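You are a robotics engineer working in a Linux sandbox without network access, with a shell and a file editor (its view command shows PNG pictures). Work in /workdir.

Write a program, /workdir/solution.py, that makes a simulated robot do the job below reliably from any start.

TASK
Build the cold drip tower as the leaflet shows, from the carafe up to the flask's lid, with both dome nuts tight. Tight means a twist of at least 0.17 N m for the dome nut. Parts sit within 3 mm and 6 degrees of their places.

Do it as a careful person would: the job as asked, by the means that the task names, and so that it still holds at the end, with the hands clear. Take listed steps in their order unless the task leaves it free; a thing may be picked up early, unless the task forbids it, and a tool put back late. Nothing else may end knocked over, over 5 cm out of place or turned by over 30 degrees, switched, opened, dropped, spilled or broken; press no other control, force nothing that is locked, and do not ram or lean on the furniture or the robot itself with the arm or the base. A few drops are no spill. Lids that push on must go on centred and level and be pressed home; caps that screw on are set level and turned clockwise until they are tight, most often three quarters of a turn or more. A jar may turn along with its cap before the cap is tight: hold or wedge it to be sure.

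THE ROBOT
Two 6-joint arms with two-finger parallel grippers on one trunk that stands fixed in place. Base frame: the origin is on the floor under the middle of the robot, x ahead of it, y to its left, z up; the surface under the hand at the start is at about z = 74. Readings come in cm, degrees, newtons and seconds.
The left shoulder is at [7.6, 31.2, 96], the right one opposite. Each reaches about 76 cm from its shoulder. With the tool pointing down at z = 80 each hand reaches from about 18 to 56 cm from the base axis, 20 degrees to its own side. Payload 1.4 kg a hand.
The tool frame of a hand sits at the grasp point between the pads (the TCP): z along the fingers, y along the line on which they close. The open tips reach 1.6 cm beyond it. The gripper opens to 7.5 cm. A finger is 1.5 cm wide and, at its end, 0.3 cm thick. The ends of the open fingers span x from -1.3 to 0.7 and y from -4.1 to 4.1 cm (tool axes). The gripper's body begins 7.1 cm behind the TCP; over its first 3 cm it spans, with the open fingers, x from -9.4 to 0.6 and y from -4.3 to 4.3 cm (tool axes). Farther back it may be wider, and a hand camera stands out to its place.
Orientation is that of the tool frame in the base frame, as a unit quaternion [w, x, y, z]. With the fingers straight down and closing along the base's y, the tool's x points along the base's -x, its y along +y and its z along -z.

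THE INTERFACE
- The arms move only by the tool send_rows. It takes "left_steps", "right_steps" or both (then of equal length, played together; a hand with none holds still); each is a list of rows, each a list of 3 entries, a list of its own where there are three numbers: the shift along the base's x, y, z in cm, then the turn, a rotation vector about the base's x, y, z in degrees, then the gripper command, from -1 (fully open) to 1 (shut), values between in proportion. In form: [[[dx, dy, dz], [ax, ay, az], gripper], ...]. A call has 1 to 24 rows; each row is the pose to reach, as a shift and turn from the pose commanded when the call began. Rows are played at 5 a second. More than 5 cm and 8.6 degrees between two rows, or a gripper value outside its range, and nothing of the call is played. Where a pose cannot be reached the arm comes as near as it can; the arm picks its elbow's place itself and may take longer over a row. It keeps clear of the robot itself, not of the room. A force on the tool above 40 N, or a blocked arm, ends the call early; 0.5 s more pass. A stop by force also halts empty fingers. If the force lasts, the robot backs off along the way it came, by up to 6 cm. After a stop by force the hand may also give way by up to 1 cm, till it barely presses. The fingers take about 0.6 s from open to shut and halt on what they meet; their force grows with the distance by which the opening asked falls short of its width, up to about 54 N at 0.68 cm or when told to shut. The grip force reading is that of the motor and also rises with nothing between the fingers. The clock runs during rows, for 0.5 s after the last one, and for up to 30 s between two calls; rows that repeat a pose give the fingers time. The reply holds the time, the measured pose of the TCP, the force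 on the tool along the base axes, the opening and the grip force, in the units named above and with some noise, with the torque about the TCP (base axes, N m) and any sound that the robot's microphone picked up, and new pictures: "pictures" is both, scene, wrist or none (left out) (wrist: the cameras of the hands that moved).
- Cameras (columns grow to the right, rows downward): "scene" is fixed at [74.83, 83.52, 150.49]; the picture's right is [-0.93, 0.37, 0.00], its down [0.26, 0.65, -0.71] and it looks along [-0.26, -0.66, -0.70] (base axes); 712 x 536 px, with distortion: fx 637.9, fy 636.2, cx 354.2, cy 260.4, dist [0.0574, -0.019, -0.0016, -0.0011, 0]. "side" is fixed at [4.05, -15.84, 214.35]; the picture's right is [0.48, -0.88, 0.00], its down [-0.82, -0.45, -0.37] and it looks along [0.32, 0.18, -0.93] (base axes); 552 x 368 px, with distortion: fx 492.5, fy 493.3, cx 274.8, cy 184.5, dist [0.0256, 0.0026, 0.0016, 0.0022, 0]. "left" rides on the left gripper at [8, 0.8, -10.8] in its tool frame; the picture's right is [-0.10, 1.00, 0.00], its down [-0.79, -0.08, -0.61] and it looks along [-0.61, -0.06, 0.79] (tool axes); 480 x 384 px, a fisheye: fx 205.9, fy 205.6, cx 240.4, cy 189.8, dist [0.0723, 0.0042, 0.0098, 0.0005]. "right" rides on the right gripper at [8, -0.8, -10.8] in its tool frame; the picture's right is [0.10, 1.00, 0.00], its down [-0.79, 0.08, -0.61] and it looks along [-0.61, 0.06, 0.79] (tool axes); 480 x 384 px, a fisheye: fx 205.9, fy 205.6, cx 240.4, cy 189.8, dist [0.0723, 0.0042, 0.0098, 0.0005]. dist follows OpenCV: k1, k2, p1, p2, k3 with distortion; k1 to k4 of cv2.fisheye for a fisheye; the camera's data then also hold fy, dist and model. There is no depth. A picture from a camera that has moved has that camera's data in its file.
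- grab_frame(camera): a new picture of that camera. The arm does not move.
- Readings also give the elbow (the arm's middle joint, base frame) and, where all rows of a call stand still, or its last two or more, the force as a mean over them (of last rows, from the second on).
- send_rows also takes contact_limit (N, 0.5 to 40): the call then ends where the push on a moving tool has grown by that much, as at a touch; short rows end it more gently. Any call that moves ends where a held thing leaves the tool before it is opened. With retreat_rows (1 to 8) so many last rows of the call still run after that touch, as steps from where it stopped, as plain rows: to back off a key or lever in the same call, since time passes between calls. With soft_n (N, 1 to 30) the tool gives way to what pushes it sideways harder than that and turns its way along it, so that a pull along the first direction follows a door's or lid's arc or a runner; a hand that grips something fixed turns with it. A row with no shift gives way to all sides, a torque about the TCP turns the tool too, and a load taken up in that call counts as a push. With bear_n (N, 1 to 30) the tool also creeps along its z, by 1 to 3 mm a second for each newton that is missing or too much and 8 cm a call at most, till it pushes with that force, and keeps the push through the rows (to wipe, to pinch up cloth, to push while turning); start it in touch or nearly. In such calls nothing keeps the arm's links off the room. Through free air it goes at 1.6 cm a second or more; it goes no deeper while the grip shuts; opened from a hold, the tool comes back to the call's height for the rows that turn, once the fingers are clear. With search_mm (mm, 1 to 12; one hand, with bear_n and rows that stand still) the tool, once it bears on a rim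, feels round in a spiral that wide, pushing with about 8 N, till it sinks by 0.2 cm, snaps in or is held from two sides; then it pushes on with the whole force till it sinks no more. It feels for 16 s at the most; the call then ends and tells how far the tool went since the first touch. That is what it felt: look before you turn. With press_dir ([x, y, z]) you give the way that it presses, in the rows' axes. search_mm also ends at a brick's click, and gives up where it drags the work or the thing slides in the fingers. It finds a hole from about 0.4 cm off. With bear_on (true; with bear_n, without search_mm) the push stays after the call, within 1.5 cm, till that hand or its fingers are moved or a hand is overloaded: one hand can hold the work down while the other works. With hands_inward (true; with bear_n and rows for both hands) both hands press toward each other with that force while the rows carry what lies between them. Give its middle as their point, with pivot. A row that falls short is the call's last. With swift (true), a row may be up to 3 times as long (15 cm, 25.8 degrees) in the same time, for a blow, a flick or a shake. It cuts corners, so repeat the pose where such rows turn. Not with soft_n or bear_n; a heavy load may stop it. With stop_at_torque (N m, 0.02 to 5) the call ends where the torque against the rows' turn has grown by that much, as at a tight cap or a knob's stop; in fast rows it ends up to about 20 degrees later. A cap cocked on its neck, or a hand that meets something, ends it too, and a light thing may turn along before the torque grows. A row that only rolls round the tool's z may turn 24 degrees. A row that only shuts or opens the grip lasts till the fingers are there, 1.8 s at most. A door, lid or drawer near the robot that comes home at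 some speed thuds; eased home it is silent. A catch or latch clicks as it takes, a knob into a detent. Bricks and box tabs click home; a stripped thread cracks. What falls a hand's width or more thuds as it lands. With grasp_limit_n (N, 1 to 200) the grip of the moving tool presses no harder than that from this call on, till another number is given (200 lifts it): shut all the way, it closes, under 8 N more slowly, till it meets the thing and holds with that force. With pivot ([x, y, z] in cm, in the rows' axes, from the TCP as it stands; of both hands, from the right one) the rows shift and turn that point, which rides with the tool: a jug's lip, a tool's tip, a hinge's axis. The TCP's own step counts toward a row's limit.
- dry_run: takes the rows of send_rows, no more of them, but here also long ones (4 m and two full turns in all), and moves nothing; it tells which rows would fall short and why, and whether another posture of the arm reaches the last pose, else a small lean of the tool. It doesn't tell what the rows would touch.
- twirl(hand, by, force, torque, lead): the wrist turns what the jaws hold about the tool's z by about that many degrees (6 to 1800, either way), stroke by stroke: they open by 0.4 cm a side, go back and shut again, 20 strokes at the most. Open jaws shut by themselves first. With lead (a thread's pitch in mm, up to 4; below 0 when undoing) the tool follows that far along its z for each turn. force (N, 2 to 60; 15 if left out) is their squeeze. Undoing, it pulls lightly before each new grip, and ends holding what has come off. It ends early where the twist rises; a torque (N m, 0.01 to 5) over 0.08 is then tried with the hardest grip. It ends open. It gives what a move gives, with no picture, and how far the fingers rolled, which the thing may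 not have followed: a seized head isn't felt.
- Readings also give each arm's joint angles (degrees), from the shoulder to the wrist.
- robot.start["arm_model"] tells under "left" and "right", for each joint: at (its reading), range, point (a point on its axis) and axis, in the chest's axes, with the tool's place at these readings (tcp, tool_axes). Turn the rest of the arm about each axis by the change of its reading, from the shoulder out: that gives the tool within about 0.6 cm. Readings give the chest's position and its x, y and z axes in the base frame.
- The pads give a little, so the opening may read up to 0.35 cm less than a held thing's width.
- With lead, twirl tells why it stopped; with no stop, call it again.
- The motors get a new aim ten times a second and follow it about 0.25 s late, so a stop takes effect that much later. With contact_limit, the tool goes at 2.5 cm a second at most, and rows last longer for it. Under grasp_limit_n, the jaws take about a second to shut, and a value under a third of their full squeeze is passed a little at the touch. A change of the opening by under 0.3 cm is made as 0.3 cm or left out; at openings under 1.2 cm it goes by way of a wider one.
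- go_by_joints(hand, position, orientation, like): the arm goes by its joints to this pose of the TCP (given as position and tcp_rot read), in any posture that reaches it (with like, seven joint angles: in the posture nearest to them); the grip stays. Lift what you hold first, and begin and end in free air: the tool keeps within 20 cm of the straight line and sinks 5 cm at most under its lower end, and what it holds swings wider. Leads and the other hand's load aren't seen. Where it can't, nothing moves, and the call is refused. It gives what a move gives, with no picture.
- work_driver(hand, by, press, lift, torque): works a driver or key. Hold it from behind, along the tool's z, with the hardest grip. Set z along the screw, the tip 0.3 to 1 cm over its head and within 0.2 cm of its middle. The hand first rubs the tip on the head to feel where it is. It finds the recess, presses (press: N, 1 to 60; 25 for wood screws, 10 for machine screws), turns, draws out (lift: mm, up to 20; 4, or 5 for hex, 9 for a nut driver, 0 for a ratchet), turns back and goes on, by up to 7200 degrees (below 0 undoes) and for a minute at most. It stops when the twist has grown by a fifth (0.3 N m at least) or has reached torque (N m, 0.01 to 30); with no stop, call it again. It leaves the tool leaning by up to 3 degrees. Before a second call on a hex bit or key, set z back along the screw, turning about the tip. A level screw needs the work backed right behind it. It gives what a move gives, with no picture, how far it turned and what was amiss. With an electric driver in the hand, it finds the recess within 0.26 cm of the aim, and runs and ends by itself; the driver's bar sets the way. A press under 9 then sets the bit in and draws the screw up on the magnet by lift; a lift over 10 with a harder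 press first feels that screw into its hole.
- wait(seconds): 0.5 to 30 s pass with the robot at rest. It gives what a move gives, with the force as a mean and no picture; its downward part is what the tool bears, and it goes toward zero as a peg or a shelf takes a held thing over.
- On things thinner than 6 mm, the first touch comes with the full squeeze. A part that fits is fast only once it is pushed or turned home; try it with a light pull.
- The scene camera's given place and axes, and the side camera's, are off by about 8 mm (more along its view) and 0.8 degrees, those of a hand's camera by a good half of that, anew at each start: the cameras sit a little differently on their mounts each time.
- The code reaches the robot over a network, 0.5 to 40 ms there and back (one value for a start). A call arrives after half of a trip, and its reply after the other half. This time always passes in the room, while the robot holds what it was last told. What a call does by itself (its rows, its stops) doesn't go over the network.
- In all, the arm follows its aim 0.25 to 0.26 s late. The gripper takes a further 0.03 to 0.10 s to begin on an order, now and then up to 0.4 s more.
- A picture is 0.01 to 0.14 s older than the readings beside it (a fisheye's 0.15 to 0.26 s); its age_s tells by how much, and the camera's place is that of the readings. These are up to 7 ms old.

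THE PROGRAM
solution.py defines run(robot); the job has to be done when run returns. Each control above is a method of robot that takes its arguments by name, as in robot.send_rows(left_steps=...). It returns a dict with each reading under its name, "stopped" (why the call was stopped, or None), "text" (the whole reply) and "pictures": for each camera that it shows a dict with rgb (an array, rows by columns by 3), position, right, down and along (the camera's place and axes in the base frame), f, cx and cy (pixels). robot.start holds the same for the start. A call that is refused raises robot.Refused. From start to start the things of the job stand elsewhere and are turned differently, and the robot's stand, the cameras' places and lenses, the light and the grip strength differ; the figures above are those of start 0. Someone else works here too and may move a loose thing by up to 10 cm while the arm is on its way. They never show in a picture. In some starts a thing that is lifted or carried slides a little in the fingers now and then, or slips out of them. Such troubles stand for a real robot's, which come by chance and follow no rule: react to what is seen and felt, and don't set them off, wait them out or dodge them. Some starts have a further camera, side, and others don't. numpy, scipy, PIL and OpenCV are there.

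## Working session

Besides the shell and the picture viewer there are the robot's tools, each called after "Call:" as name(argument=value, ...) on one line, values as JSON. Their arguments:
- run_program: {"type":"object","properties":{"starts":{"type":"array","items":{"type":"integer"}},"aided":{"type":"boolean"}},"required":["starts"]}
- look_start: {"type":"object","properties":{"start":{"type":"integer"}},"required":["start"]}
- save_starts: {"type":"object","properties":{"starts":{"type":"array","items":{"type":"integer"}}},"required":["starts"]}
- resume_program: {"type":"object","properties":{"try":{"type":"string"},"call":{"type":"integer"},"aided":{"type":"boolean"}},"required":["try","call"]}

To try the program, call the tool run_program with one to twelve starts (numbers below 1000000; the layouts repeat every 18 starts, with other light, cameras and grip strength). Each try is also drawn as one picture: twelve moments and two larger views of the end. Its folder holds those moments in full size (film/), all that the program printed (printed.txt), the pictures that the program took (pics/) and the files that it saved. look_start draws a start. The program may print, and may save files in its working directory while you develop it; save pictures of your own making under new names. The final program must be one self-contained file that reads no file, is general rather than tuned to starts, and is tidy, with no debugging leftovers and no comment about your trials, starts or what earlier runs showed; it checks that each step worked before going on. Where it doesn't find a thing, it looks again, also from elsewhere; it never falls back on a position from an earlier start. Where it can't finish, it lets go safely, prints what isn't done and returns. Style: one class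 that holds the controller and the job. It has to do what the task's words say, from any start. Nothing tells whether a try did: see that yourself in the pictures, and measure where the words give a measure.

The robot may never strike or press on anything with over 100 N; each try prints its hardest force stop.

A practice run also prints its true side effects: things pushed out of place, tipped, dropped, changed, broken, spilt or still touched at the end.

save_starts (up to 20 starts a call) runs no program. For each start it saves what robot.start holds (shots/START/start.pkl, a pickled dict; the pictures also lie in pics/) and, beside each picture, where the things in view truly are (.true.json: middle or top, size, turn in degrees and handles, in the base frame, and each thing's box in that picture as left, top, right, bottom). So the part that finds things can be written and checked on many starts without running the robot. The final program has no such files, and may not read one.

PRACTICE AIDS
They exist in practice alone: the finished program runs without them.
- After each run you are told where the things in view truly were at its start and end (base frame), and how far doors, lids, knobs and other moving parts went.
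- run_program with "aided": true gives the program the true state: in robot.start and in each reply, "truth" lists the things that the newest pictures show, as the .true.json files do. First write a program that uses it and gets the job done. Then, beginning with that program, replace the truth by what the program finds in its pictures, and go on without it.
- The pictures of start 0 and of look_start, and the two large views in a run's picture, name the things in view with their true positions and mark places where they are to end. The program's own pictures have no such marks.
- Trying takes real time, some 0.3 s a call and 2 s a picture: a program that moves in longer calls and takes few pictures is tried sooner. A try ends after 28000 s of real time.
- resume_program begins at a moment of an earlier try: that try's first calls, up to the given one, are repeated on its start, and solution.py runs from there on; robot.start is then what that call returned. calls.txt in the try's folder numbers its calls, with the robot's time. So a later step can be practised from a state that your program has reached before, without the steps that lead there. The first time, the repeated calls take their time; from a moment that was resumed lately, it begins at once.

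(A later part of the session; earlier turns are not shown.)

```bash
cd /workdir/dev; cat job.py
```

```text
from geo import *
from arm import *
from shapes import *
from vision import *
from plan import *

# ---------------------------------------------------------------- the job

SIDES = ('left', 'right')
OTHER = {'left': 'right', 'right': 'left'}
OUTWARD = {'left': 1, 'right': -1}
OPEN = 7.5

# Each arm's errors: six joint offsets, a constant twist, and a twist that wanders as the arm moves.
ARM_ERRORS = {'left': slice(0, 18), 'right': slice(18, 36)}
WANDER = np.array([0.14, 0.14, 0.14, 0.45, 0.45, 0.45])
ARM_SPREAD = np.concatenate([[0.5, 0.4, 0.4, 2.2, 1.6, 2.8], [0.25, 0.35, 0.45, 0.7, 0.7, 0.7], WANDER])
SURE_SHARE, FOUND_SHARE, ABSENT_SHARE, FIND_QUALITY = 0.66, 0.55, 0.42, 0.58

# The loose parts; those that look alike are told apart together.
KIT = (['shelf', 'shelf'], ['spacer', 'spacer'], ['valve'], ['flask', 'beaker', 'carafe'], ['dish', 'collar', 'filter'],
       ['seal'], ['lid'], ['nut', 'nut'])

# Where both hands look from at first: ahead, aside, turned outward, leaned.
LOOKOUTS = ((33, 23, -12, 22), (26, 26, -5, 10), (36, 28, 10, 30), (38, 18, -20, 35))

# The leaflet: each part, what it sits on, where, and how far above that it first touches where this differs from the usual.
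LEAFLET = (('carafe', 'base', 0, BASE_TOP - 0.55), ('collar', 'carafe', 0, 7.69), ('shelf', 'base', 0, SLEEVE_TOP),
           ('beaker', 'shelf', 0, 0.0), ('filter', 'beaker', 0, 1.68), ('dish', 'beaker', 0, 6.54),
           ('spacer', 'base', 1, SLEEVE_TOP + 1.2), ('spacer', 'base', -1, SLEEVE_TOP + 1.2), ('shelf', 'base', 0, SLEEVE_TOP + 11.7),
           ('nut', 'base', 1, SLEEVE_TOP + 12.9), ('nut', 'base', -1, SLEEVE_TOP + 12.9), ('valve', 'shelf', 0, -0.97),
           ('seal', 'valve', 0, 2.54), ('flask', 'seal', 0, -0.5), ('lid', 'flask', 0, 8.85))


def spread_of(across, height, lean, spin=0.0):
    return np.diag(np.array([across, across, height, lean, lean, spin]) ** 2)


def both_ways(R):
    return np.kron(np.eye(2), R)


class TowerBuilder:
    """Builds the cold drip tower. A Kalman filter over the arms' errors and the things' poses joins all that the hand
    cameras see; every move is planned round the things as the filter has them."""

    def __init__(self, robot):
        self.robot = robot
        self.reply = robot.start
        self.random = np.random.default_rng(1)
        self.command = {side: self.reading(side) for side in SIDES}
        self.fingers = {side: -1.0 for side in SIDES}
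        self.errors = np.zeros(36)
        self.P = np.diag(np.tile(ARM_SPREAD, 2) ** 2)
        self.mount = {}
        self.cast = {side: np.zeros(2) for side in SIDES}
        self.things, self.trays, self.tower, self.room = [], [], [], [STAND]

    # ------------------------------------------------------------ what is where

    def reading(self, side):
        w, x, y, z = self.reply[side + '_tcp_rot']
        return pose(Rotation.from_quat([x, y, z, w]).as_matrix(), self.reply[side + '_position'])

    def gap(self, side):
        return float(np.clip(self.reply[side + '_finger_gap'], 0, OPEN))

    def arm_rate(self, side, T):
        """How the filter's errors twist the true tool away from a reading T."""
        rates = joint_rates(side, T)
        rates[:3] -= joint_rates(side, pose(tool_axes(0, 30), [42, 18 * OUTWARD[side], 88]))[:3]
        H = np.zeros((6, len(self.P)))
        H[:, ARM_ERRORS[side]] = np.hstack([rates, np.eye(6), np.eye(6)])
        return H

    def tool(self, side):
        T = self.reading(side)
        return twisted(T, self.arm_rate(side, T)[:, :36] @ self.errors)

    def aim(self, side, goal):
        """The reading at which the tool is truly at the goal."""
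        T = goal
        for _ in range(2):
            T = twisted(goal, -self.arm_rate(side, T)[:, :36] @ self.errors)
        return T

    def tool_rate(self, side, point):
        T = self.reading(side)
        return lever(point - T[:3, 3]) @ self.arm_rate(side, T)

    def thing_rate(self, thing):
        H = np.zeros((6, len(self.P)))
        H[:, thing.slot] = np.eye(6)
        if thing.holder:
            H = both_ways(self.tool(thing.holder)[:3, :3]) @ H + self.tool_rate(thing.holder, thing.T[:3, 3])
        return H

    def held(self, side):
        return next((thing for thing in self.things if thing.holder == side), None)

    def follow_hands(self):
        for thing in self.things:
            if thing.holder:
                thing.T = self.tool(thing.holder) @ thing.grip

    def admit(self, thing, spread):
        size = len(self.P)
        thing.slot = slice(size, size + 6)
        self.P = np.pad(self.P, (0, 6))
        self.P[thing.slot, thing.slot] = spread
        (self.trays if thing.name == 'tray' else self.things).append(thing)

    def loosen(self, thing, spread):
        """Allows for a thing having moved by itself."""
        R = both_ways(self.tool(thing.holder)[:3, :3].T if thing.holder else np.eye(3))
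        self.P[thing.slot, thing.slot] += R @ spread @ R.T

    def loosen_tower(self, across, spin):
        H = np.zeros((len(self.P), 6))
        for thing in self.tower:
            H[thing.slot] = lever(thing.T[:3, 3] - self.tower[0].T[:3, 3])
        self.P += H @ spread_of(across, 0, 0, spin) @ H.T

    def hand_over(self, thing, side):
        """From now on the thing rides with this hand, or with none."""
        H = self.thing_rate(thing)
        if side:
            H = both_ways(self.tool(side)[:3, :3].T) @ (H - self.tool_rate(side, thing.T[:3, 3]))
        F = np.eye(len(self.P))
        F[thing.slot] = H
        self.P = F @ self.P @ F.T
        thing.holder, thing.grip = side, inverse(self.tool(side)) @ thing.T if side else None

    def correct(self, H, information, evidence):
        PH = self.P @ H.T
        gain = PH @ np.linalg.inv(np.eye(len(H)) + information @ H @ PH)
        change = gain @ evidence
        self.P -= gain @ information @ PH.T
        self.P = (self.P + self.P.T) / 2
        self.errors += change[:36]
        for thing in self.things + self.trays:
            if thing.holder:
                thing.grip = twisted(thing.grip, change[thing.slot])
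            else:
                thing.T = twisted(thing.T, change[thing.slot])
        self.follow_hands()

    def constrain(self, H, miss, spread):
        """Takes in that the twists H should make up for this miss, give or take the spread."""
        information = np.diag(np.asarray(spread, float) ** -2)
        self.correct(H, information, information @ miss)

    def wander(self, side, before):
        twist = twist_between(before, self.reading(side))
        if norm(twist[:3]) + norm(twist[3:]) / 3 < 0.03:
            return
        keep = np.exp(-norm(twist[:3]) / 20 - norm(twist[3:]) / 60) * np.repeat([0.9, 0.97], 3)
        index = np.arange(ARM_ERRORS[side].stop - 6, ARM_ERRORS[side].stop)
        self.errors[index] *= keep
        self.P[index] *= keep[:, None]
        self.P[:, index] *= keep
        self.P[index, index] += WANDER ** 2 * (1 - keep ** 2)

    # ------------------------------------------------------------ looking

    def view(self, side):
        picture = self.robot.grab_frame(camera=side)['pictures'][side]
        self.mount.setdefault(side, inverse(self.reading(side)) @ camera_pose(picture))
        view = make_view(picture, self.tool(side) @ self.mount[side], self.cast[side])
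        view.side = side
        return view

    def hand(self, side):
        return Record(T=self.tool(side), shape=hand_shape(side, round(self.gap(side), 1)))

    def blockers(self, thing):
        return [other for other in self.things if other is not thing] + [self.hand(side) for side in SIDES]

    def sight(self, view, thing, window=None):
        """Fits a thing to a picture and takes in the result. True if it is there, False if not, None if out of sight."""
        if any(within(thing, other) for other in self.things):
            return None
        H = self.thing_rate(thing) - self.tool_rate(view.side, thing.T[:3, 3])
        expected = H @ self.P @ H.T
        leeway = spread_of(0.12, 0.1, 5 / thing.shape.size, 0 if thing.shape.round else 5 / thing.shape.size)
        result = fit_thing(view, thing, expected + leeway if window is None else window, self.blockers(thing))
        if result is None or result.share < FOUND_SHARE:
            return False if result and result.count > 30 and result.share < ABSENT_SHARE else None
        ray = middle_of(thing) - view.eye[:3, 3]
        noise = spread_of(0.001 * norm(ray), 0.001 * norm(ray), 1.5 / thing.shape.size, 1.5 / thing.shape.size)
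        noise[:3, :3] += np.outer(ray, ray) * 0.004 ** 2
        soften = np.linalg.inv(np.eye(6) + result.information @ noise)
        information, evidence = soften @ result.information, soften @ result.evidence
        gains = [evidence @ S @ np.linalg.solve(np.eye(6) + information @ S, evidence) for S in (expected, expected + 9 * leeway)]
        if window is None and gains[1] - gains[0] > 20:
            if result.share < SURE_SHARE:
                return None
            self.loosen(thing, 4 * leeway)
        self.correct(H, information, evidence)
        view.eye = self.tool(view.side) @ self.mount[view.side]
        return True

    def look(self, side, *things, without=None):
        """Takes a picture, finds the camera's place from the things round it, and notes whether these things are seen."""
        view = self.view(side)

        def prominence(thing):
            ray = middle_of(thing) - view.eye[:3, 3]
            return min(thing.shape.size, 7) / max(norm(ray), 12) * (unit(ray) @ view.eye[:3, 2] > 0.45)

        landmarks = [t for t in self.things if not t.holder and not among(t, (*things, without)) and prominence(t) > 0.09]
        for thing in sorted(landmarks, key=prominence, reverse=True)[:4]:
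            self.sight(view, thing)
        view.seen = [self.sight(view, thing) for thing in things]
        return view

    def missing(self, names):
        """Those of these names, each as often as it is listed, for which no thing is known."""
        known = [thing.name for thing in self.things]
        return [name for k, name in enumerate(names) if names[:k + 1].count(name) > known.count(name)]

    def standing(self, thing, rest):
        """Sets a thing down on what lies under it, and gives how well that fixes its pose."""
        inside = min([beyond(tray, thing.T[:3, 3]) for tray in self.trays] + [9.0])
        if thing.name == 'shelf':
            return spread_of(3, 0.8, 9, 10)
        level = pose(turn(swing(thing.T[:3, :3] @ rest[2, :3], UP)) @ thing.T[:3, :3], [*thing.T[:2, 3], TABLE + rest[2, 3]])
        if thing.shape.size > 15:
            thing.T = level
            return spread_of(3, 0.03, 0.1, 10)
        thing.T = level if inside < 0 else raised(level, -TRAY_FLOOR)
        return spread_of(3, 0.3, 4, 10) if abs(inside) < thing.shape.radius or rest[2, 2] < 0.9 else spread_of(3, 0.05, 0.4)

    def find(self, view, names, centre, reach, rests_of=upright_rests):
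        """Searches a picture, round a point of the table, for things of these names, and admits those that it shows."""
        blockers, options = self.blockers(None), {}
        mask = covered(view, blockers)
        for name in set(names):
            size, rests = SHAPES[name].size, rests_of(name)
            step = 0.55 if size < 8 else 1.0 if name != 'tray' else 1.5
            window = spread_of(0.8, 0.6, 8, 4) if name == 'shelf' else spread_of(0.6 * step, 0.2, 1.5, 4 * (len(rests) > 1))
            options[name] = [Record(quality=FIND_QUALITY, thing=None)]
            for _, T, rest in scan(view, name, rests, table_cells(centre[:2] - reach, centre[:2] + reach, step), step, mask):
                result = fit_thing(view, body(name, T), window, blockers)
                if result is not None and result.count > 12 + size:
                    quality = result.share * (0.4 + 0.6 * result.tint) * result.count / (result.count + 2)
                    thing = body(name, result.T)
                    if not any(overlap(thing, other) for other in self.things):
                        options[name].append(Record(quality=quality, thing=thing, rest=rest, window=window / 4))
        choices = [choice for choice in itertools.product(*(options[name] for name in names))
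                   if not any(a.thing and b.thing and overlap(a.thing, b.thing) for a, b in itertools.combinations(choice, 2))]
        for option in max(choices, key=lambda choice: sum(option.quality for option in choice)):
            if option.thing:
                self.admit(option.thing, self.standing(option.thing, option.rest))
                if not self.sight(view, option.thing, option.window):
                    self.forget(option.thing)

    def find_parts(self, view, centre, reach, rests_of=upright_rests):
        for group in KIT:
            if self.missing(group):
                self.find(view, self.missing(group), centre, reach, rests_of)

    def forget(self, thing):
        self.things, self.trays = ([other for other in kept if other is not thing] for kept in (self.things, self.trays))

    # ------------------------------------------------------------ moving

    def take(self, reply):
        before = {side: self.reading(side) for side in SIDES}
        self.reply = {**self.reply, **reply}
        for side in SIDES:
            self.wander(side, before[side])
        self.follow_hands()

    def lag(self, side):
        return twist_between(self.reading(side), self.command[side])

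    def play(self, paths, **options):
        """Sends each hand along its commanded poses. Tells why it was cut short, if it was."""
        count = max(map(len, paths.values()))
        for first in range(0, count, 24):
            rows, lags = {}, {side: self.lag(side) for side in paths}
            for side, path in paths.items():
                chunk = (path + path[-1:] * count)[first:min(first + 24, count)]
                twists = [twist_between(self.command[side], T).tolist() for T in chunk]
                rows[side + '_steps'] = [[twist[:3], twist[3:], self.fingers[side]] for twist in twists]
                self.command[side] = chunk[-1]
            reply = self.robot.send_rows(**rows, **options)
            self.take(reply)
            cut = reply['stopped'] or next((key for key in reply if 'out of reach' in key), None)
            if cut:
                for side in paths:
                    self.command[side] = twisted(self.reading(side), lags[side] * (not reply['stopped']))
                return cut
        return None

    def drive(self, paths, **options):
        cut = self.play(paths, **options)
        if cut:
            raise RuntimeError(cut)

    def glide(self, side, goals, strides):
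        """Moves through true poses of the tool in straight legs, and comes to rest."""
        rows = eased_steps([self.command[side]] + [self.aim(side, T) for T in goals], strides)
        self.drive({side: rows + rows[-1:]})

    def approach(self, side, goal, lead=None, stride=0.8):
< truncated lines 308-345 >
... = way_out(start, lambda T: room_at(T, [self.gap(side)])), way_out(goal, room_at)
        route = find_route(first, last, room_at, self.random)
        if route is None:
            raise RuntimeError(f'the {side} hand finds no free way')
        legs = [(T, 3.6 if load else 4.8) for T in route] + [(goal, 2.2)] * (pose_distance(last, goal) > 0 and not stop_outside)
        if pose_distance(start, first) > 0 and gap is not None:
            self.glide(side, [first], 2.2)
        elif pose_distance(start, first) > 0:
            legs.insert(0, (first, 2.2))
        if gap is not None:
            self.fingers[side] = 1 - 2 * gap / OPEN
        self.glide(side, *zip(*legs))

    def rest(self, side):
        self.travel(side, pose(tool_axes(10 * OUTWARD[side], 25), [32, 27 * OUTWARD[side], 104]))

    def clear_of(self, side, T, balls):
        gaps, margin = clearances(side, T, self.gap(side), balls, self.room)
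        return gaps.min() > ROUTE_GAP and margin > 2 * MARGIN_NEEDED

    def make_way(self, side, poses):
        """Takes the other hand out of the way of these poses."""
        balls = np.vstack([arm_balls(side, T, OPEN) for T in poses])
        if clearances(OTHER[side], self.tool(OTHER[side]), self.gap(OTHER[side]), balls, [])[0].min() < ROUTE_GAP:
            self.rest(OTHER[side])

    def viewpoint(self, side, spot, swerve, dip, distance, aside=0):
        """The pose from which a camera sees a spot past its fingers, looking so far round from the arm's line and down."""
        bearing = heading(spot - SHOULDERS[side]) + swerve
        axes = tool_axes(bearing + aside, 73 - 0.93 * dip)
        eye = spot - distance * unit(toward(bearing) - np.tan(np.radians(dip)) * UP)
        return pose(axes, eye - axes @ self.mount[side][:3, 3])

    def survey_from(self, side, spot, swerve):
        """Looks down on a part of the table from above all that may stand there unseen."""
        balls = self.obstacles(side)
        ways = itertools.product((0, 15, -15, 30, -30), (56, 48, 63, 40), (37, 43, 50))
        for T in (self.viewpoint(side, spot, swerve + more, dip, distance) for more, dip, distance in ways):
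            if T[2, 3] > TABLE + 18 and self.clear_of(side, T, balls):
                self.travel(side, T, OPEN)
                return self.look(side)
        return None

    def search(self, spot):
        """Looks for the missing parts: round this spot first, then all over the table, and from more than one side."""
        spots = [spot] + [thing.T[:3, 3] for thing in self.trays + self.tower[:1]]
        for swerve, spot in itertools.product((0, 35, -35), spots):
            if not self.missing(sum(KIT, [])):
                return
            side = min(SIDES, key=lambda side: norm(spot - SHOULDERS[side]))
            view = self.survey_from(side, np.append(spot[:2], TABLE), swerve)
            if view:
                self.find_parts(view, spot, 28)
        if self.missing(sum(KIT, [])):
            raise RuntimeError('cannot find: ' + ', '.join(self.missing(sum(KIT, []))))

    def watch(self, side, poses, spot, radius):
        """Posts the other hand where its camera sees a spot from the side, while this one works at these poses."""
        watcher, worker = OTHER[side], Record(T=poses[0], shape=hand_shape(side, round(self.gap(side), 1)))
        fixed = [thing for thing in self.things if not thing.holder]
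        balls = np.vstack([balls_of(fixed)] + [arm_balls(side, T, OPEN) for T in poses + [self.tool(side)]])
        first = unit(spot - apply(poses[0], self.mount[side][:3, 3]))

        def merit(T):
            eye = apply(T, self.mount[watcher][:3, 3])
            ray = unit(spot - eye)
            return norm(np.cross(ray, first)) * 22 / max(norm(spot - eye), 22) * (0.7 + 0.3 * min(-ray[2] / 0.3, 1))

        def openness(T):
            camera = T @ self.mount[watcher]
            across = unit(np.cross(spot - camera[:3, 3], UP))
            points = np.array([spot + radius * a * across + b * UP for a in (-1.1, 1.1) for b in (-0.5, 0.5, 1.5)])
            own = Record(T=T, shape=hand_shape(watcher, round(self.gap(watcher), 1)))
            framed = unit(points - camera[:3, 3]) @ camera[:3, 2] > 0.72
            return 0.2 + 0.8 * np.mean(framed & ~hidden(camera[:3, 3], points, fixed + [worker, own]))

        here = self.tool(watcher)
        best = (1.3 * merit(here) * openness(here), here) if self.clear_of(watcher, here, balls) else (0, None)
        candidates = [self.viewpoint(watcher, spot, *how)
                      for how in itertools.product(range(-75, 76, 15), (8, 20, 32), (21, 25, 30, 36), (-25, 0, 25))]
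        for value, T in sorted(((merit(T), T) for T in candidates), key=lambda pair: -pair[0]):
            if value > best[0] and self.clear_of(watcher, T, balls):
                best = max(best, (value * openness(T), T), key=lambda pair: pair[0])
        if best[1] is None:
            self.rest(watcher)
        elif best[1] is not here:
            self.travel(watcher, best[1])

    # ------------------------------------------------------------ picking up

    def pick(self, side, thing, grasp):
        how = HANDLING[thing.name]
        self.make_way(side, [thing.T @ grasp, raised(thing.T @ grasp, 8)])
        self.travel(side, standoff(thing, thing.T @ grasp), opening_for(thing.name))
        self.loosen(thing, spread_of(0.15, 0, 0, 0 if thing.shape.round else 1))
        view = self.look(side, thing)
        if not view.seen[0]:
            self.forget(thing)
            self.find_parts(view, thing.T[:3, 3], 13)
            self.search(thing.T[:3, 3])
            raise RuntimeError(f'the {thing.name} is not where it was')
        self.settle(side, standoff(thing, thing.T @ grasp), 0.3, 1.0)
        self.approach(side, raised(thing.T @ grasp, 0.6), stride=1.2)
        self.look(side, thing)
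        self.settle(side, thing.T @ grasp, 0.15, 0.12)
        self.set_fingers(side, 0 if how.slack > 0 else how.width + 2.5, grasp_limit_n=how.squeeze)
        self.drive({side: [self.command[side]] * 2})
        if abs(self.gap(side) - how.width) > 0.7:
            raise RuntimeError(f'the fingers missed the {thing.name}')
        self.hand_over(thing, side)
        self.loosen(thing, spread_of(0.2, 0.15, 2.5, 0 if thing.shape.round else 2))
        self.glide(side, [raised(self.tool(side), 4.5)], 1.5)
        if not self.look(side, thing).seen[0]:
            raise RuntimeError(f'the {thing.name} is not in the hand')

    # ------------------------------------------------------------ putting in place

    def misfit(self, thing, place):
        """The twist, about the thing's origin, that takes it to a place."""
        twist = twist_between(thing.T, place)
        twist[3:] = swing(thing.T[:3, 2], place[:3, 2])
        if not thing.shape.round:
            twist[5] = wrap(heading(place[:3, 0]) - heading(thing.T[:3, 0]), 180)
        return twist

    def bringing(self, thing, place):
        """The tool's pose that has a held thing at a place."""
        return twisted(thing.T, self.misfit(thing, place)) @ inverse(thing.grip)

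    def inspect(self, side, thing, support):
        """Looks at a thing and its support with both cameras."""
        seen = [self.look(camera, support, thing).seen[1] for camera in (side, OTHER[side])]
        if False in seen and True not in seen:
            raise RuntimeError(f'the {thing.name} is not to be seen where it should be')

    def seat(self, side, thing, step):
        how = HANDLING[thing.name]
        score, T = seat_pose(side, thing, thing.grip, self.place(step), step.entry, self.obstacles(None, thing), self.room)
        if score < 0:
            raise RuntimeError(f'the {thing.name} cannot be brought to its place')
        self.watch(side, [raised(T, step.entry), raised(T, step.entry + 3), T] + leaving(thing, T),
                   self.place(step)[:3, 3] + step.entry * UP, thing.shape.radius if thing.shape.round else 7)
        self.travel(side, raised(T, step.entry + 2), stop_outside=True)
        self.loosen(thing, spread_of(0.15, 0.15, 2, 0 if thing.shape.round else 1.5))
        self.inspect(side, thing, step.support)
        for attempt in range(4):
            self.line_up(side, thing, step)
            lead = self.lag(side)
            if self.sink(side, thing, step, lead):
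                return self.approach(side, self.tool(side), lead)
        raise RuntimeError(f'the {thing.name} does not go in')

    def above(self, thing, step, height):
        """The tool's pose that has a held thing so high over its place."""
        return self.bringing(thing, raised(self.place(step), height))

    def line_up(self, side, thing, step):
        """Comes down on the mouth of the seat in short legs, each of which makes up for what the cameras show."""
        if -self.misfit(thing, self.place(step))[2] < step.entry + 0.5:
            self.glide(side, [raised(self.tool(side), step.entry + 2 + self.misfit(thing, self.place(step))[2])], 1.5)
        self.glide(side, [self.above(thing, step, step.entry + height) for height in (2.2, 1.5)], 2.2)
        self.inspect(side, thing, step.support)
        for height in (0.7, 0.5, 0.4, 0.35):
            self.approach(side, self.above(thing, step, step.entry + height))
            self.inspect(side, thing, step.support)
            miss = self.misfit(thing, self.place(step))
            if norm(miss[:2]) < 0.1 and norm(miss[3:]) < 1.5 and -miss[2] < step.entry + 0.9:
                break

    def sink(self, side, thing, step, lead):
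        """Lets a thing down into its seat. False if it sticks on the way."""
        how, stalls = HANDLING[thing.name], 0
        height = -self.misfit(thing, self.place(step))[2]
        while stalls < 3:
            if stalls:
                self.wiggle(side, self.above(thing, step, height), lead, 1.5 + 1.5 * stalls, 0.1 + 0.15 * stalls)
            else:
                goal = max(step.entry - 0.7 if height > step.entry - 0.3 else height - 4, -0.3)
                self.approach(side, self.above(thing, step, goal), lead, 0.5)
            self.loosen(thing, spread_of(0.08, 0.1, 1.5))
            self.inspect(side, thing, step.support)
            before, height = height, -self.misfit(thing, self.place(step))[2]
            if height < how.short + 0.15 or stalls and height < min(0.4 * step.entry, 0.6):
                return True
            stalls = 0 if before - height > 0.3 else stalls + 1
        return False

    def let_go(self, side, thing):
        how = HANDLING[thing.name]
        self.hand_over(thing, None)
        self.set_fingers(side, min(OPEN, how.width + how.slack))
        self.glide(side, leaving(thing, self.tool(side)), 2.0)

    def place(self, step):
        return pose(yaw(heading(step.support.T[:3, 0])), apply(step.support.T, step.offset))

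    def check_seat(self, side, thing, step):
        """Looks at a thing that has been let go, and gives its height above its place."""
        miss = self.misfit(thing, self.place(step))
        thing.T = twisted(thing.T, miss * [0.5, 0.5, 0.5, 1, 1, 1])
        window = spread_of(0.12, 0.15 + abs(miss[2]) / 2, 1.0, 0 if thing.shape.round else 1)
        self.loosen(thing, window)
        seen = [self.sight(self.look(camera, step.support, without=thing), thing, window) for camera in (side, OTHER[side])]
        miss = self.misfit(thing, self.place(step))
        if False in seen and True not in seen or norm(miss[:2]) > 0.4 or norm(miss[3:]) > 5:
            raise RuntimeError(f'the {thing.name} does not sit in its place')
        return -miss[2]

    def add_part(self, name, on, rod, height):
        support = [thing for thing in self.tower if thing.name == on][-1]
        entry = ROD_TOP - height if on == 'base' and name != 'carafe' else HANDLING[name].entry
        step = Record(support=support, offset=np.array([rod * ROD_SPAN, 0, height]), entry=entry)
        for attempt in range(4):
            try:
                return self.transfer(name, step)
            except RuntimeError as trouble:
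                if 'not where it was' not in str(trouble):
                    raise

    def transfer(self, name, step):
        spare = [thing for thing in self.things if thing.name == name and not among(thing, self.tower)]
        plans = [(plan_transfer(thing, self.place(step), step.entry, self.obstacles(None, thing), self.room), thing) for thing in spare]
        plan, thing = max(plans, key=lambda pair: pair[0].score)
        if plan.worst < 0:
            raise RuntimeError(f'no hand can take the {name} to its place')
        self.pick(plan.side, thing, plan.grasp)
        self.seat(plan.side, thing, step)
        self.let_go(plan.side, thing)
        if self.check_seat(plan.side, thing, step) > 0.35:
            raise RuntimeError(f'the {name} is not down in its place')
        self.tower.append(thing)

    def calibrate(self, view):
        self.cast[view.side] = table_chroma(view)
        view.tone[..., 1:] -= self.cast[view.side]
        self.mount[view.side] = fit_mount(view, self.mount[view.side], self.gap(view.side))
        view.eye = self.tool(view.side) @ self.mount[view.side]

    def survey(self):
        """Finds the base and the trays from above the rods, then the parts on each tray."""
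        self.drive({side: eased_steps([T, pose(tool_axes(0, 25), [*T[:2, 3], 106])], 4.0) for side, T in self.command.items()})
        for count, (x, y, azimuth, tilt) in enumerate(LOOKOUTS):
            goals = {side: pose(tool_axes(azimuth * sign, tilt), [x, 5 + y * sign, 106]) for side, sign in OUTWARD.items()}
            self.drive({side: eased_steps([self.command[side], T], 4.0) + [T] for side, T in goals.items()})
            for side in SIDES:
                view = self.view(side)
                if count == 0:
                    self.calibrate(view)
                for thing in self.things:
                    self.sight(view, thing)
                if self.missing(['base']):
                    self.find(view, ['base'], np.array([50, 6]), 26)
                if not any(tray.T[1, 3] * OUTWARD[side] > 0 for tray in self.trays):
                    self.find(view, ['tray'], np.array([48, 5 + 30 * OUTWARD[side]]), 24)
            if self.things and len(self.trays) == 2:
                break
        else:
            raise RuntimeError('cannot find the base and the two trays')
        self.tower = self.things[:1]
        self.trays.sort(key=lambda tray: -tray.T[1, 3])
        self.room = room_round(self.trays[1])
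        for side, tray, groups in zip(SIDES, self.trays, (KIT[3:7], KIT[:3] + KIT[7:])):
            view = self.survey_from(side, tray.T[:3, 3], 0)
            for group in groups if view else ():
                self.find(view, group, tray.T[:3, 3] + [3, 0, 0], 28 if group[0] == 'shelf' else 20)
        self.search(self.trays[1].T[:3, 3] + [12, 0, 0])

    def build(self):
        self.survey()
        for part in LEAFLET[len(self.tower) - 1:]:
            self.add_part(*part)
```

```bash
cd /workdir/dev; sed -n 305,348p job.py; cat geo.py arm.py
```

```text
        self.drive({side: rows + rows[-1:]})

    def approach(self, side, goal, lead=None, stride=0.8):
        """Goes to a true pose nearby. The command keeps its present lead over the soft joints, or takes this one."""
        target = twisted(self.aim(side, goal), self.lag(side) if lead is None else lead)
        self.drive({side: steps_between(self.command[side], target, stride, 3) + [target]})

    def settle(self, side, goal, across, height):
        for _ in range(3):
            miss = twist_between(self.tool(side), goal)
            if norm(miss[:2]) > across or abs(miss[2]) > height or norm(miss[3:]) > 1.5:
                self.approach(side, goal)

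    def wiggle(self, side, goal, lead, push, radius):
        """Bears down at a pose with this force and circles round it."""
        centre = twisted(self.aim(side, goal), lead + give(side, goal, -push * UP))
        swell = radius * np.array([0, 0.6, 1, 1, 1, 1, 1, 1, 0.8, 0.6, 0.3, 0, 0])
        self.drive({side: steps_between(self.command[side], centre, 0.5, 3)
                    + [shifted(centre, r * toward(70 * k)) for k, r in enumerate(swell)]})

    def set_fingers(self, side, gap, **options):
        self.fingers[side] = float(np.clip(1 - 2 * gap / OPEN, -1, 1))
        self.play({side: [self.command[side]]}, **options)

    def obstacles(self, side, *ignored):
        """Balls for all that this hand must keep off; without a side, the arms are left out."""
        balls = balls_of([t for t in self.things if not among(t, ignored) and not (side and t.holder == side)])
        return np.vstack([balls, arm_balls(OTHER[side], self.tool(OTHER[side]), self.gap(OTHER[side]))]) if side else balls

    def travel(self, side, goal, gap=None, stop_outside=False):
        """Takes the hand, and what it holds, to a pose by a free route; an empty hand takes this gap on the way.
        Into and out of narrow places it goes straight and slowly, and it may be asked to stop before the last of them."""
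        balls, load = self.obstacles(side), self.held(side)
        gaps = {self.gap(side), self.gap(side) if gap is None else gap}

        def room_at(T, widths=gaps):
            found = [clearances(side, T, width, balls, self.room, load) for width in widths]
            return min(room.min() for room, _ in found), found[0][1]

        start = self.tool(side)
        first, last = way_out(start, lambda T: room_at(T, [self.gap(side)])), way_out(goal, room_at)
        route = find_route(first, last, room_at, self.random)
        if route is None:
            raise RuntimeError(f'the {side} hand finds no free way')
import itertools
from functools import lru_cache
from types import SimpleNamespace as Record

import cv2
import numpy as np
from scipy.spatial import ConvexHull
from scipy.spatial.distance import cdist
from scipy.spatial.transform import Rotation

# ---------------------------------------------------------------- poses (cm, degrees)

UP = np.array([0.0, 0.0, 1.0])


def unit(v):
    v = np.asarray(v, float)
    return v / (np.sqrt((v * v).sum(-1, keepdims=True)) + 1e-12)


def norm(v):
    return float(np.linalg.norm(v))


def wrap(angle, period=360.0):
    return (angle + period / 2) % period - period / 2


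def turn(rotvec):
    return cv2.Rodrigues(np.radians(np.asarray(rotvec, float)))[0]


def turn_of(matrix):
    return np.degrees(Rotation.from_matrix(matrix).as_rotvec())


def yaw(angle):
    return turn([0, 0, angle])


def heading(v):
    return float(np.degrees(np.arctan2(v[1], v[0])))


def toward(angle):
    return np.array([np.cos(np.radians(angle)), np.sin(np.radians(angle)), 0.0])


def pose(rotation=None, position=(0, 0, 0)):
    T = np.eye(4)
    if rotation is not None:
        T[:3, :3] = rotation
    T[:3, 3] = position
    return T


def inverse(T):
    return pose(T[:3, :3].T, -T[:3, :3].T @ T[:3, 3])


def apply(T, points):
    return np.asarray(points, float) @ T[:3, :3].T + T[:3, 3]


def shifted(T, shift):
    return pose(T[:3, :3], T[:3, 3] + shift)


def raised(T, height):
    return shifted(T, height * UP)


def twisted(T, twist):
    """T shifted by twist[:3] and turned about its own origin by twist[3:]."""
    return pose(turn(twist[3:]) @ T[:3, :3], T[:3, 3] + twist[:3])


def twist_between(A, B):
    return np.concatenate([B[:3, 3] - A[:3, 3], turn_of(B[:3, :3] @ A[:3, :3].T)])


def lever(offset):
    """The matrix that carries a twist over to a point at this offset."""
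    M = np.eye(6)
    M[:3, 3:] = np.radians(np.cross(np.eye(3), offset)).T
    return M


def about(point, rotvec):
    """The motion that turns round a point."""
    R = turn(rotvec)
    return pose(R, np.asarray(point) - R @ point)


def swing(a, b):
    """The shortest rotation vector that takes direction a to direction b."""
    axis = np.cross(a, b)
    return unit(axis) * np.degrees(np.arctan2(norm(axis), np.dot(a, b)))


def lean_of(T):
    return norm(swing(T[:3, 2], UP))


def tool_axes(azimuth, tilt, roll=0.0):
    """Fingers that point down, leaned forward by tilt along the azimuth."""
    return yaw(azimuth) @ turn([0, -tilt, 0]) @ np.diag([-1.0, 1.0, -1.0]) @ yaw(roll)


def azimuth_of(T):
    return heading(T[:3, 1]) - 90


def steps_between(A, B, stride, swivel):
    """Even steps from A, which is left out, to B."""
    twist = twist_between(A, B)
    count = max(1, int(np.ceil(max(norm(twist[:3]) / stride, norm(twist[3:]) / swivel))))
    return [twisted(A, twist * k / count) for k in range(1, count + 1)]


def steps_through(poses, stride, swivel):
    return [T for A, B in zip(poses, poses[1:]) for T in steps_between(A, B, stride, swivel)]
from geo import *

# ---------------------------------------------------------------- the arms

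SHOULDERS = {'left': np.array([6.0, 30.0, 96.0]), 'right': np.array([6.0, -30.0, 96.0])}
SHOULDER_OFFSET, UPPER_ARM, FOREARM, ELBOW_BEND, WRIST_LINK = 2.0, 26.4, 25.23, 13.76, 7.41
WRIST_TO_TCP = np.array([4.4, 0.0, 16.65])
JOINT_STIFFNESS = np.array([1.4, 1.4, 1.4, 0.17, 0.17, 0.17])  # N m per degree
JOINT_LIMITS = np.array([[-140, 140], [-88, 118], [ELBOW_BEND + 8, 175], [-88, 88], [-88, 88], [-118, 118]])


def posture(side, T):
    """The joint angles, axes and places that put the tool at T, or None out of reach."""
    wrist = T[:3, 3] - T[:3, :3] @ WRIST_TO_TCP
    offset = wrist - SHOULDERS[side]
    sweep = heading(offset)
    ahead, across = toward(sweep), toward(sweep + 90)
    z = T[:3, 2]
    pitch = np.arctan2(z @ ahead, z[2]) % (2 * np.pi)
    link = np.sin(pitch) * ahead + np.cos(pitch) * UP
    hinge = np.cos(pitch) * ahead - np.sin(pitch) * UP
    span = offset - SHOULDER_OFFSET * ahead - WRIST_LINK * link
    cosine = (span @ span - UPPER_ARM ** 2 - FOREARM ** 2) / (2 * UPPER_ARM * FOREARM)
    if abs(cosine) > 1:
        return None
    bend = np.arccos(cosine)
    lift = np.arctan2(span @ ahead, span[2]) - np.arctan2(FOREARM * np.sin(bend), UPPER_ARM + FOREARM * cosine)
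    shoulder = SHOULDERS[side] + SHOULDER_OFFSET * ahead
    elbow = shoulder + UPPER_ARM * (np.sin(lift) * ahead + np.cos(lift) * UP)
    lift, bend, pitch = np.degrees([lift, bend + np.radians(ELBOW_BEND), pitch])
    angles = np.array([sweep, lift, bend, pitch - lift - bend, np.degrees(np.arcsin(z @ across)),
                       heading([hinge @ T[:3, 0], -hinge @ T[:3, 1]])])
    return Record(angles=angles, axes=np.array([UP, across, across, across, -hinge, z]),
                  places=np.array([SHOULDERS[side], shoulder, elbow, shoulder + span, wrist, wrist]),
                  margin=min((angles - JOINT_LIMITS[:, 0]).min(), (JOINT_LIMITS[:, 1] - angles).min()))


def joint_rates(side, T):
    """The tool's twist per degree of each joint."""
    joints = posture(side, T)
    if joints is None:
        return joint_rates(side, shifted(T, 0.02 * (SHOULDERS[side] - T[:3, 3])))
    return np.hstack([np.radians(np.cross(joints.axes, T[:3, 3] - joints.places)), joints.axes]).T


def give(side, T, force, torque=(0, 0, 0)):
    """The twist by which the command has to lead the soft arm for the tool to exert this force and torque."""
    rates = joint_rates(side, T)
    return rates @ (rates.T @ np.r_[np.degrees(force) / 100, torque] / JOINT_STIFFNESS)


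def link_balls(joints):
    """Centres and radii of balls that cover the arm from its upper link to the wrist."""
    _, shoulder, elbow, knuckle, wrist, _ = joints.places
    centres = [(shoulder + elbow) / 2, elbow, *np.linspace(elbow, knuckle, 5)[1:], wrist,
               wrist + 2.5 * joints.axes[4], wrist - 2.5 * joints.axes[4]]
    return np.array(centres), np.array([5.0, 6.0, 4.5, 4.0, 4.0, 4.5, 4.2, 4.0, 4.0])
```

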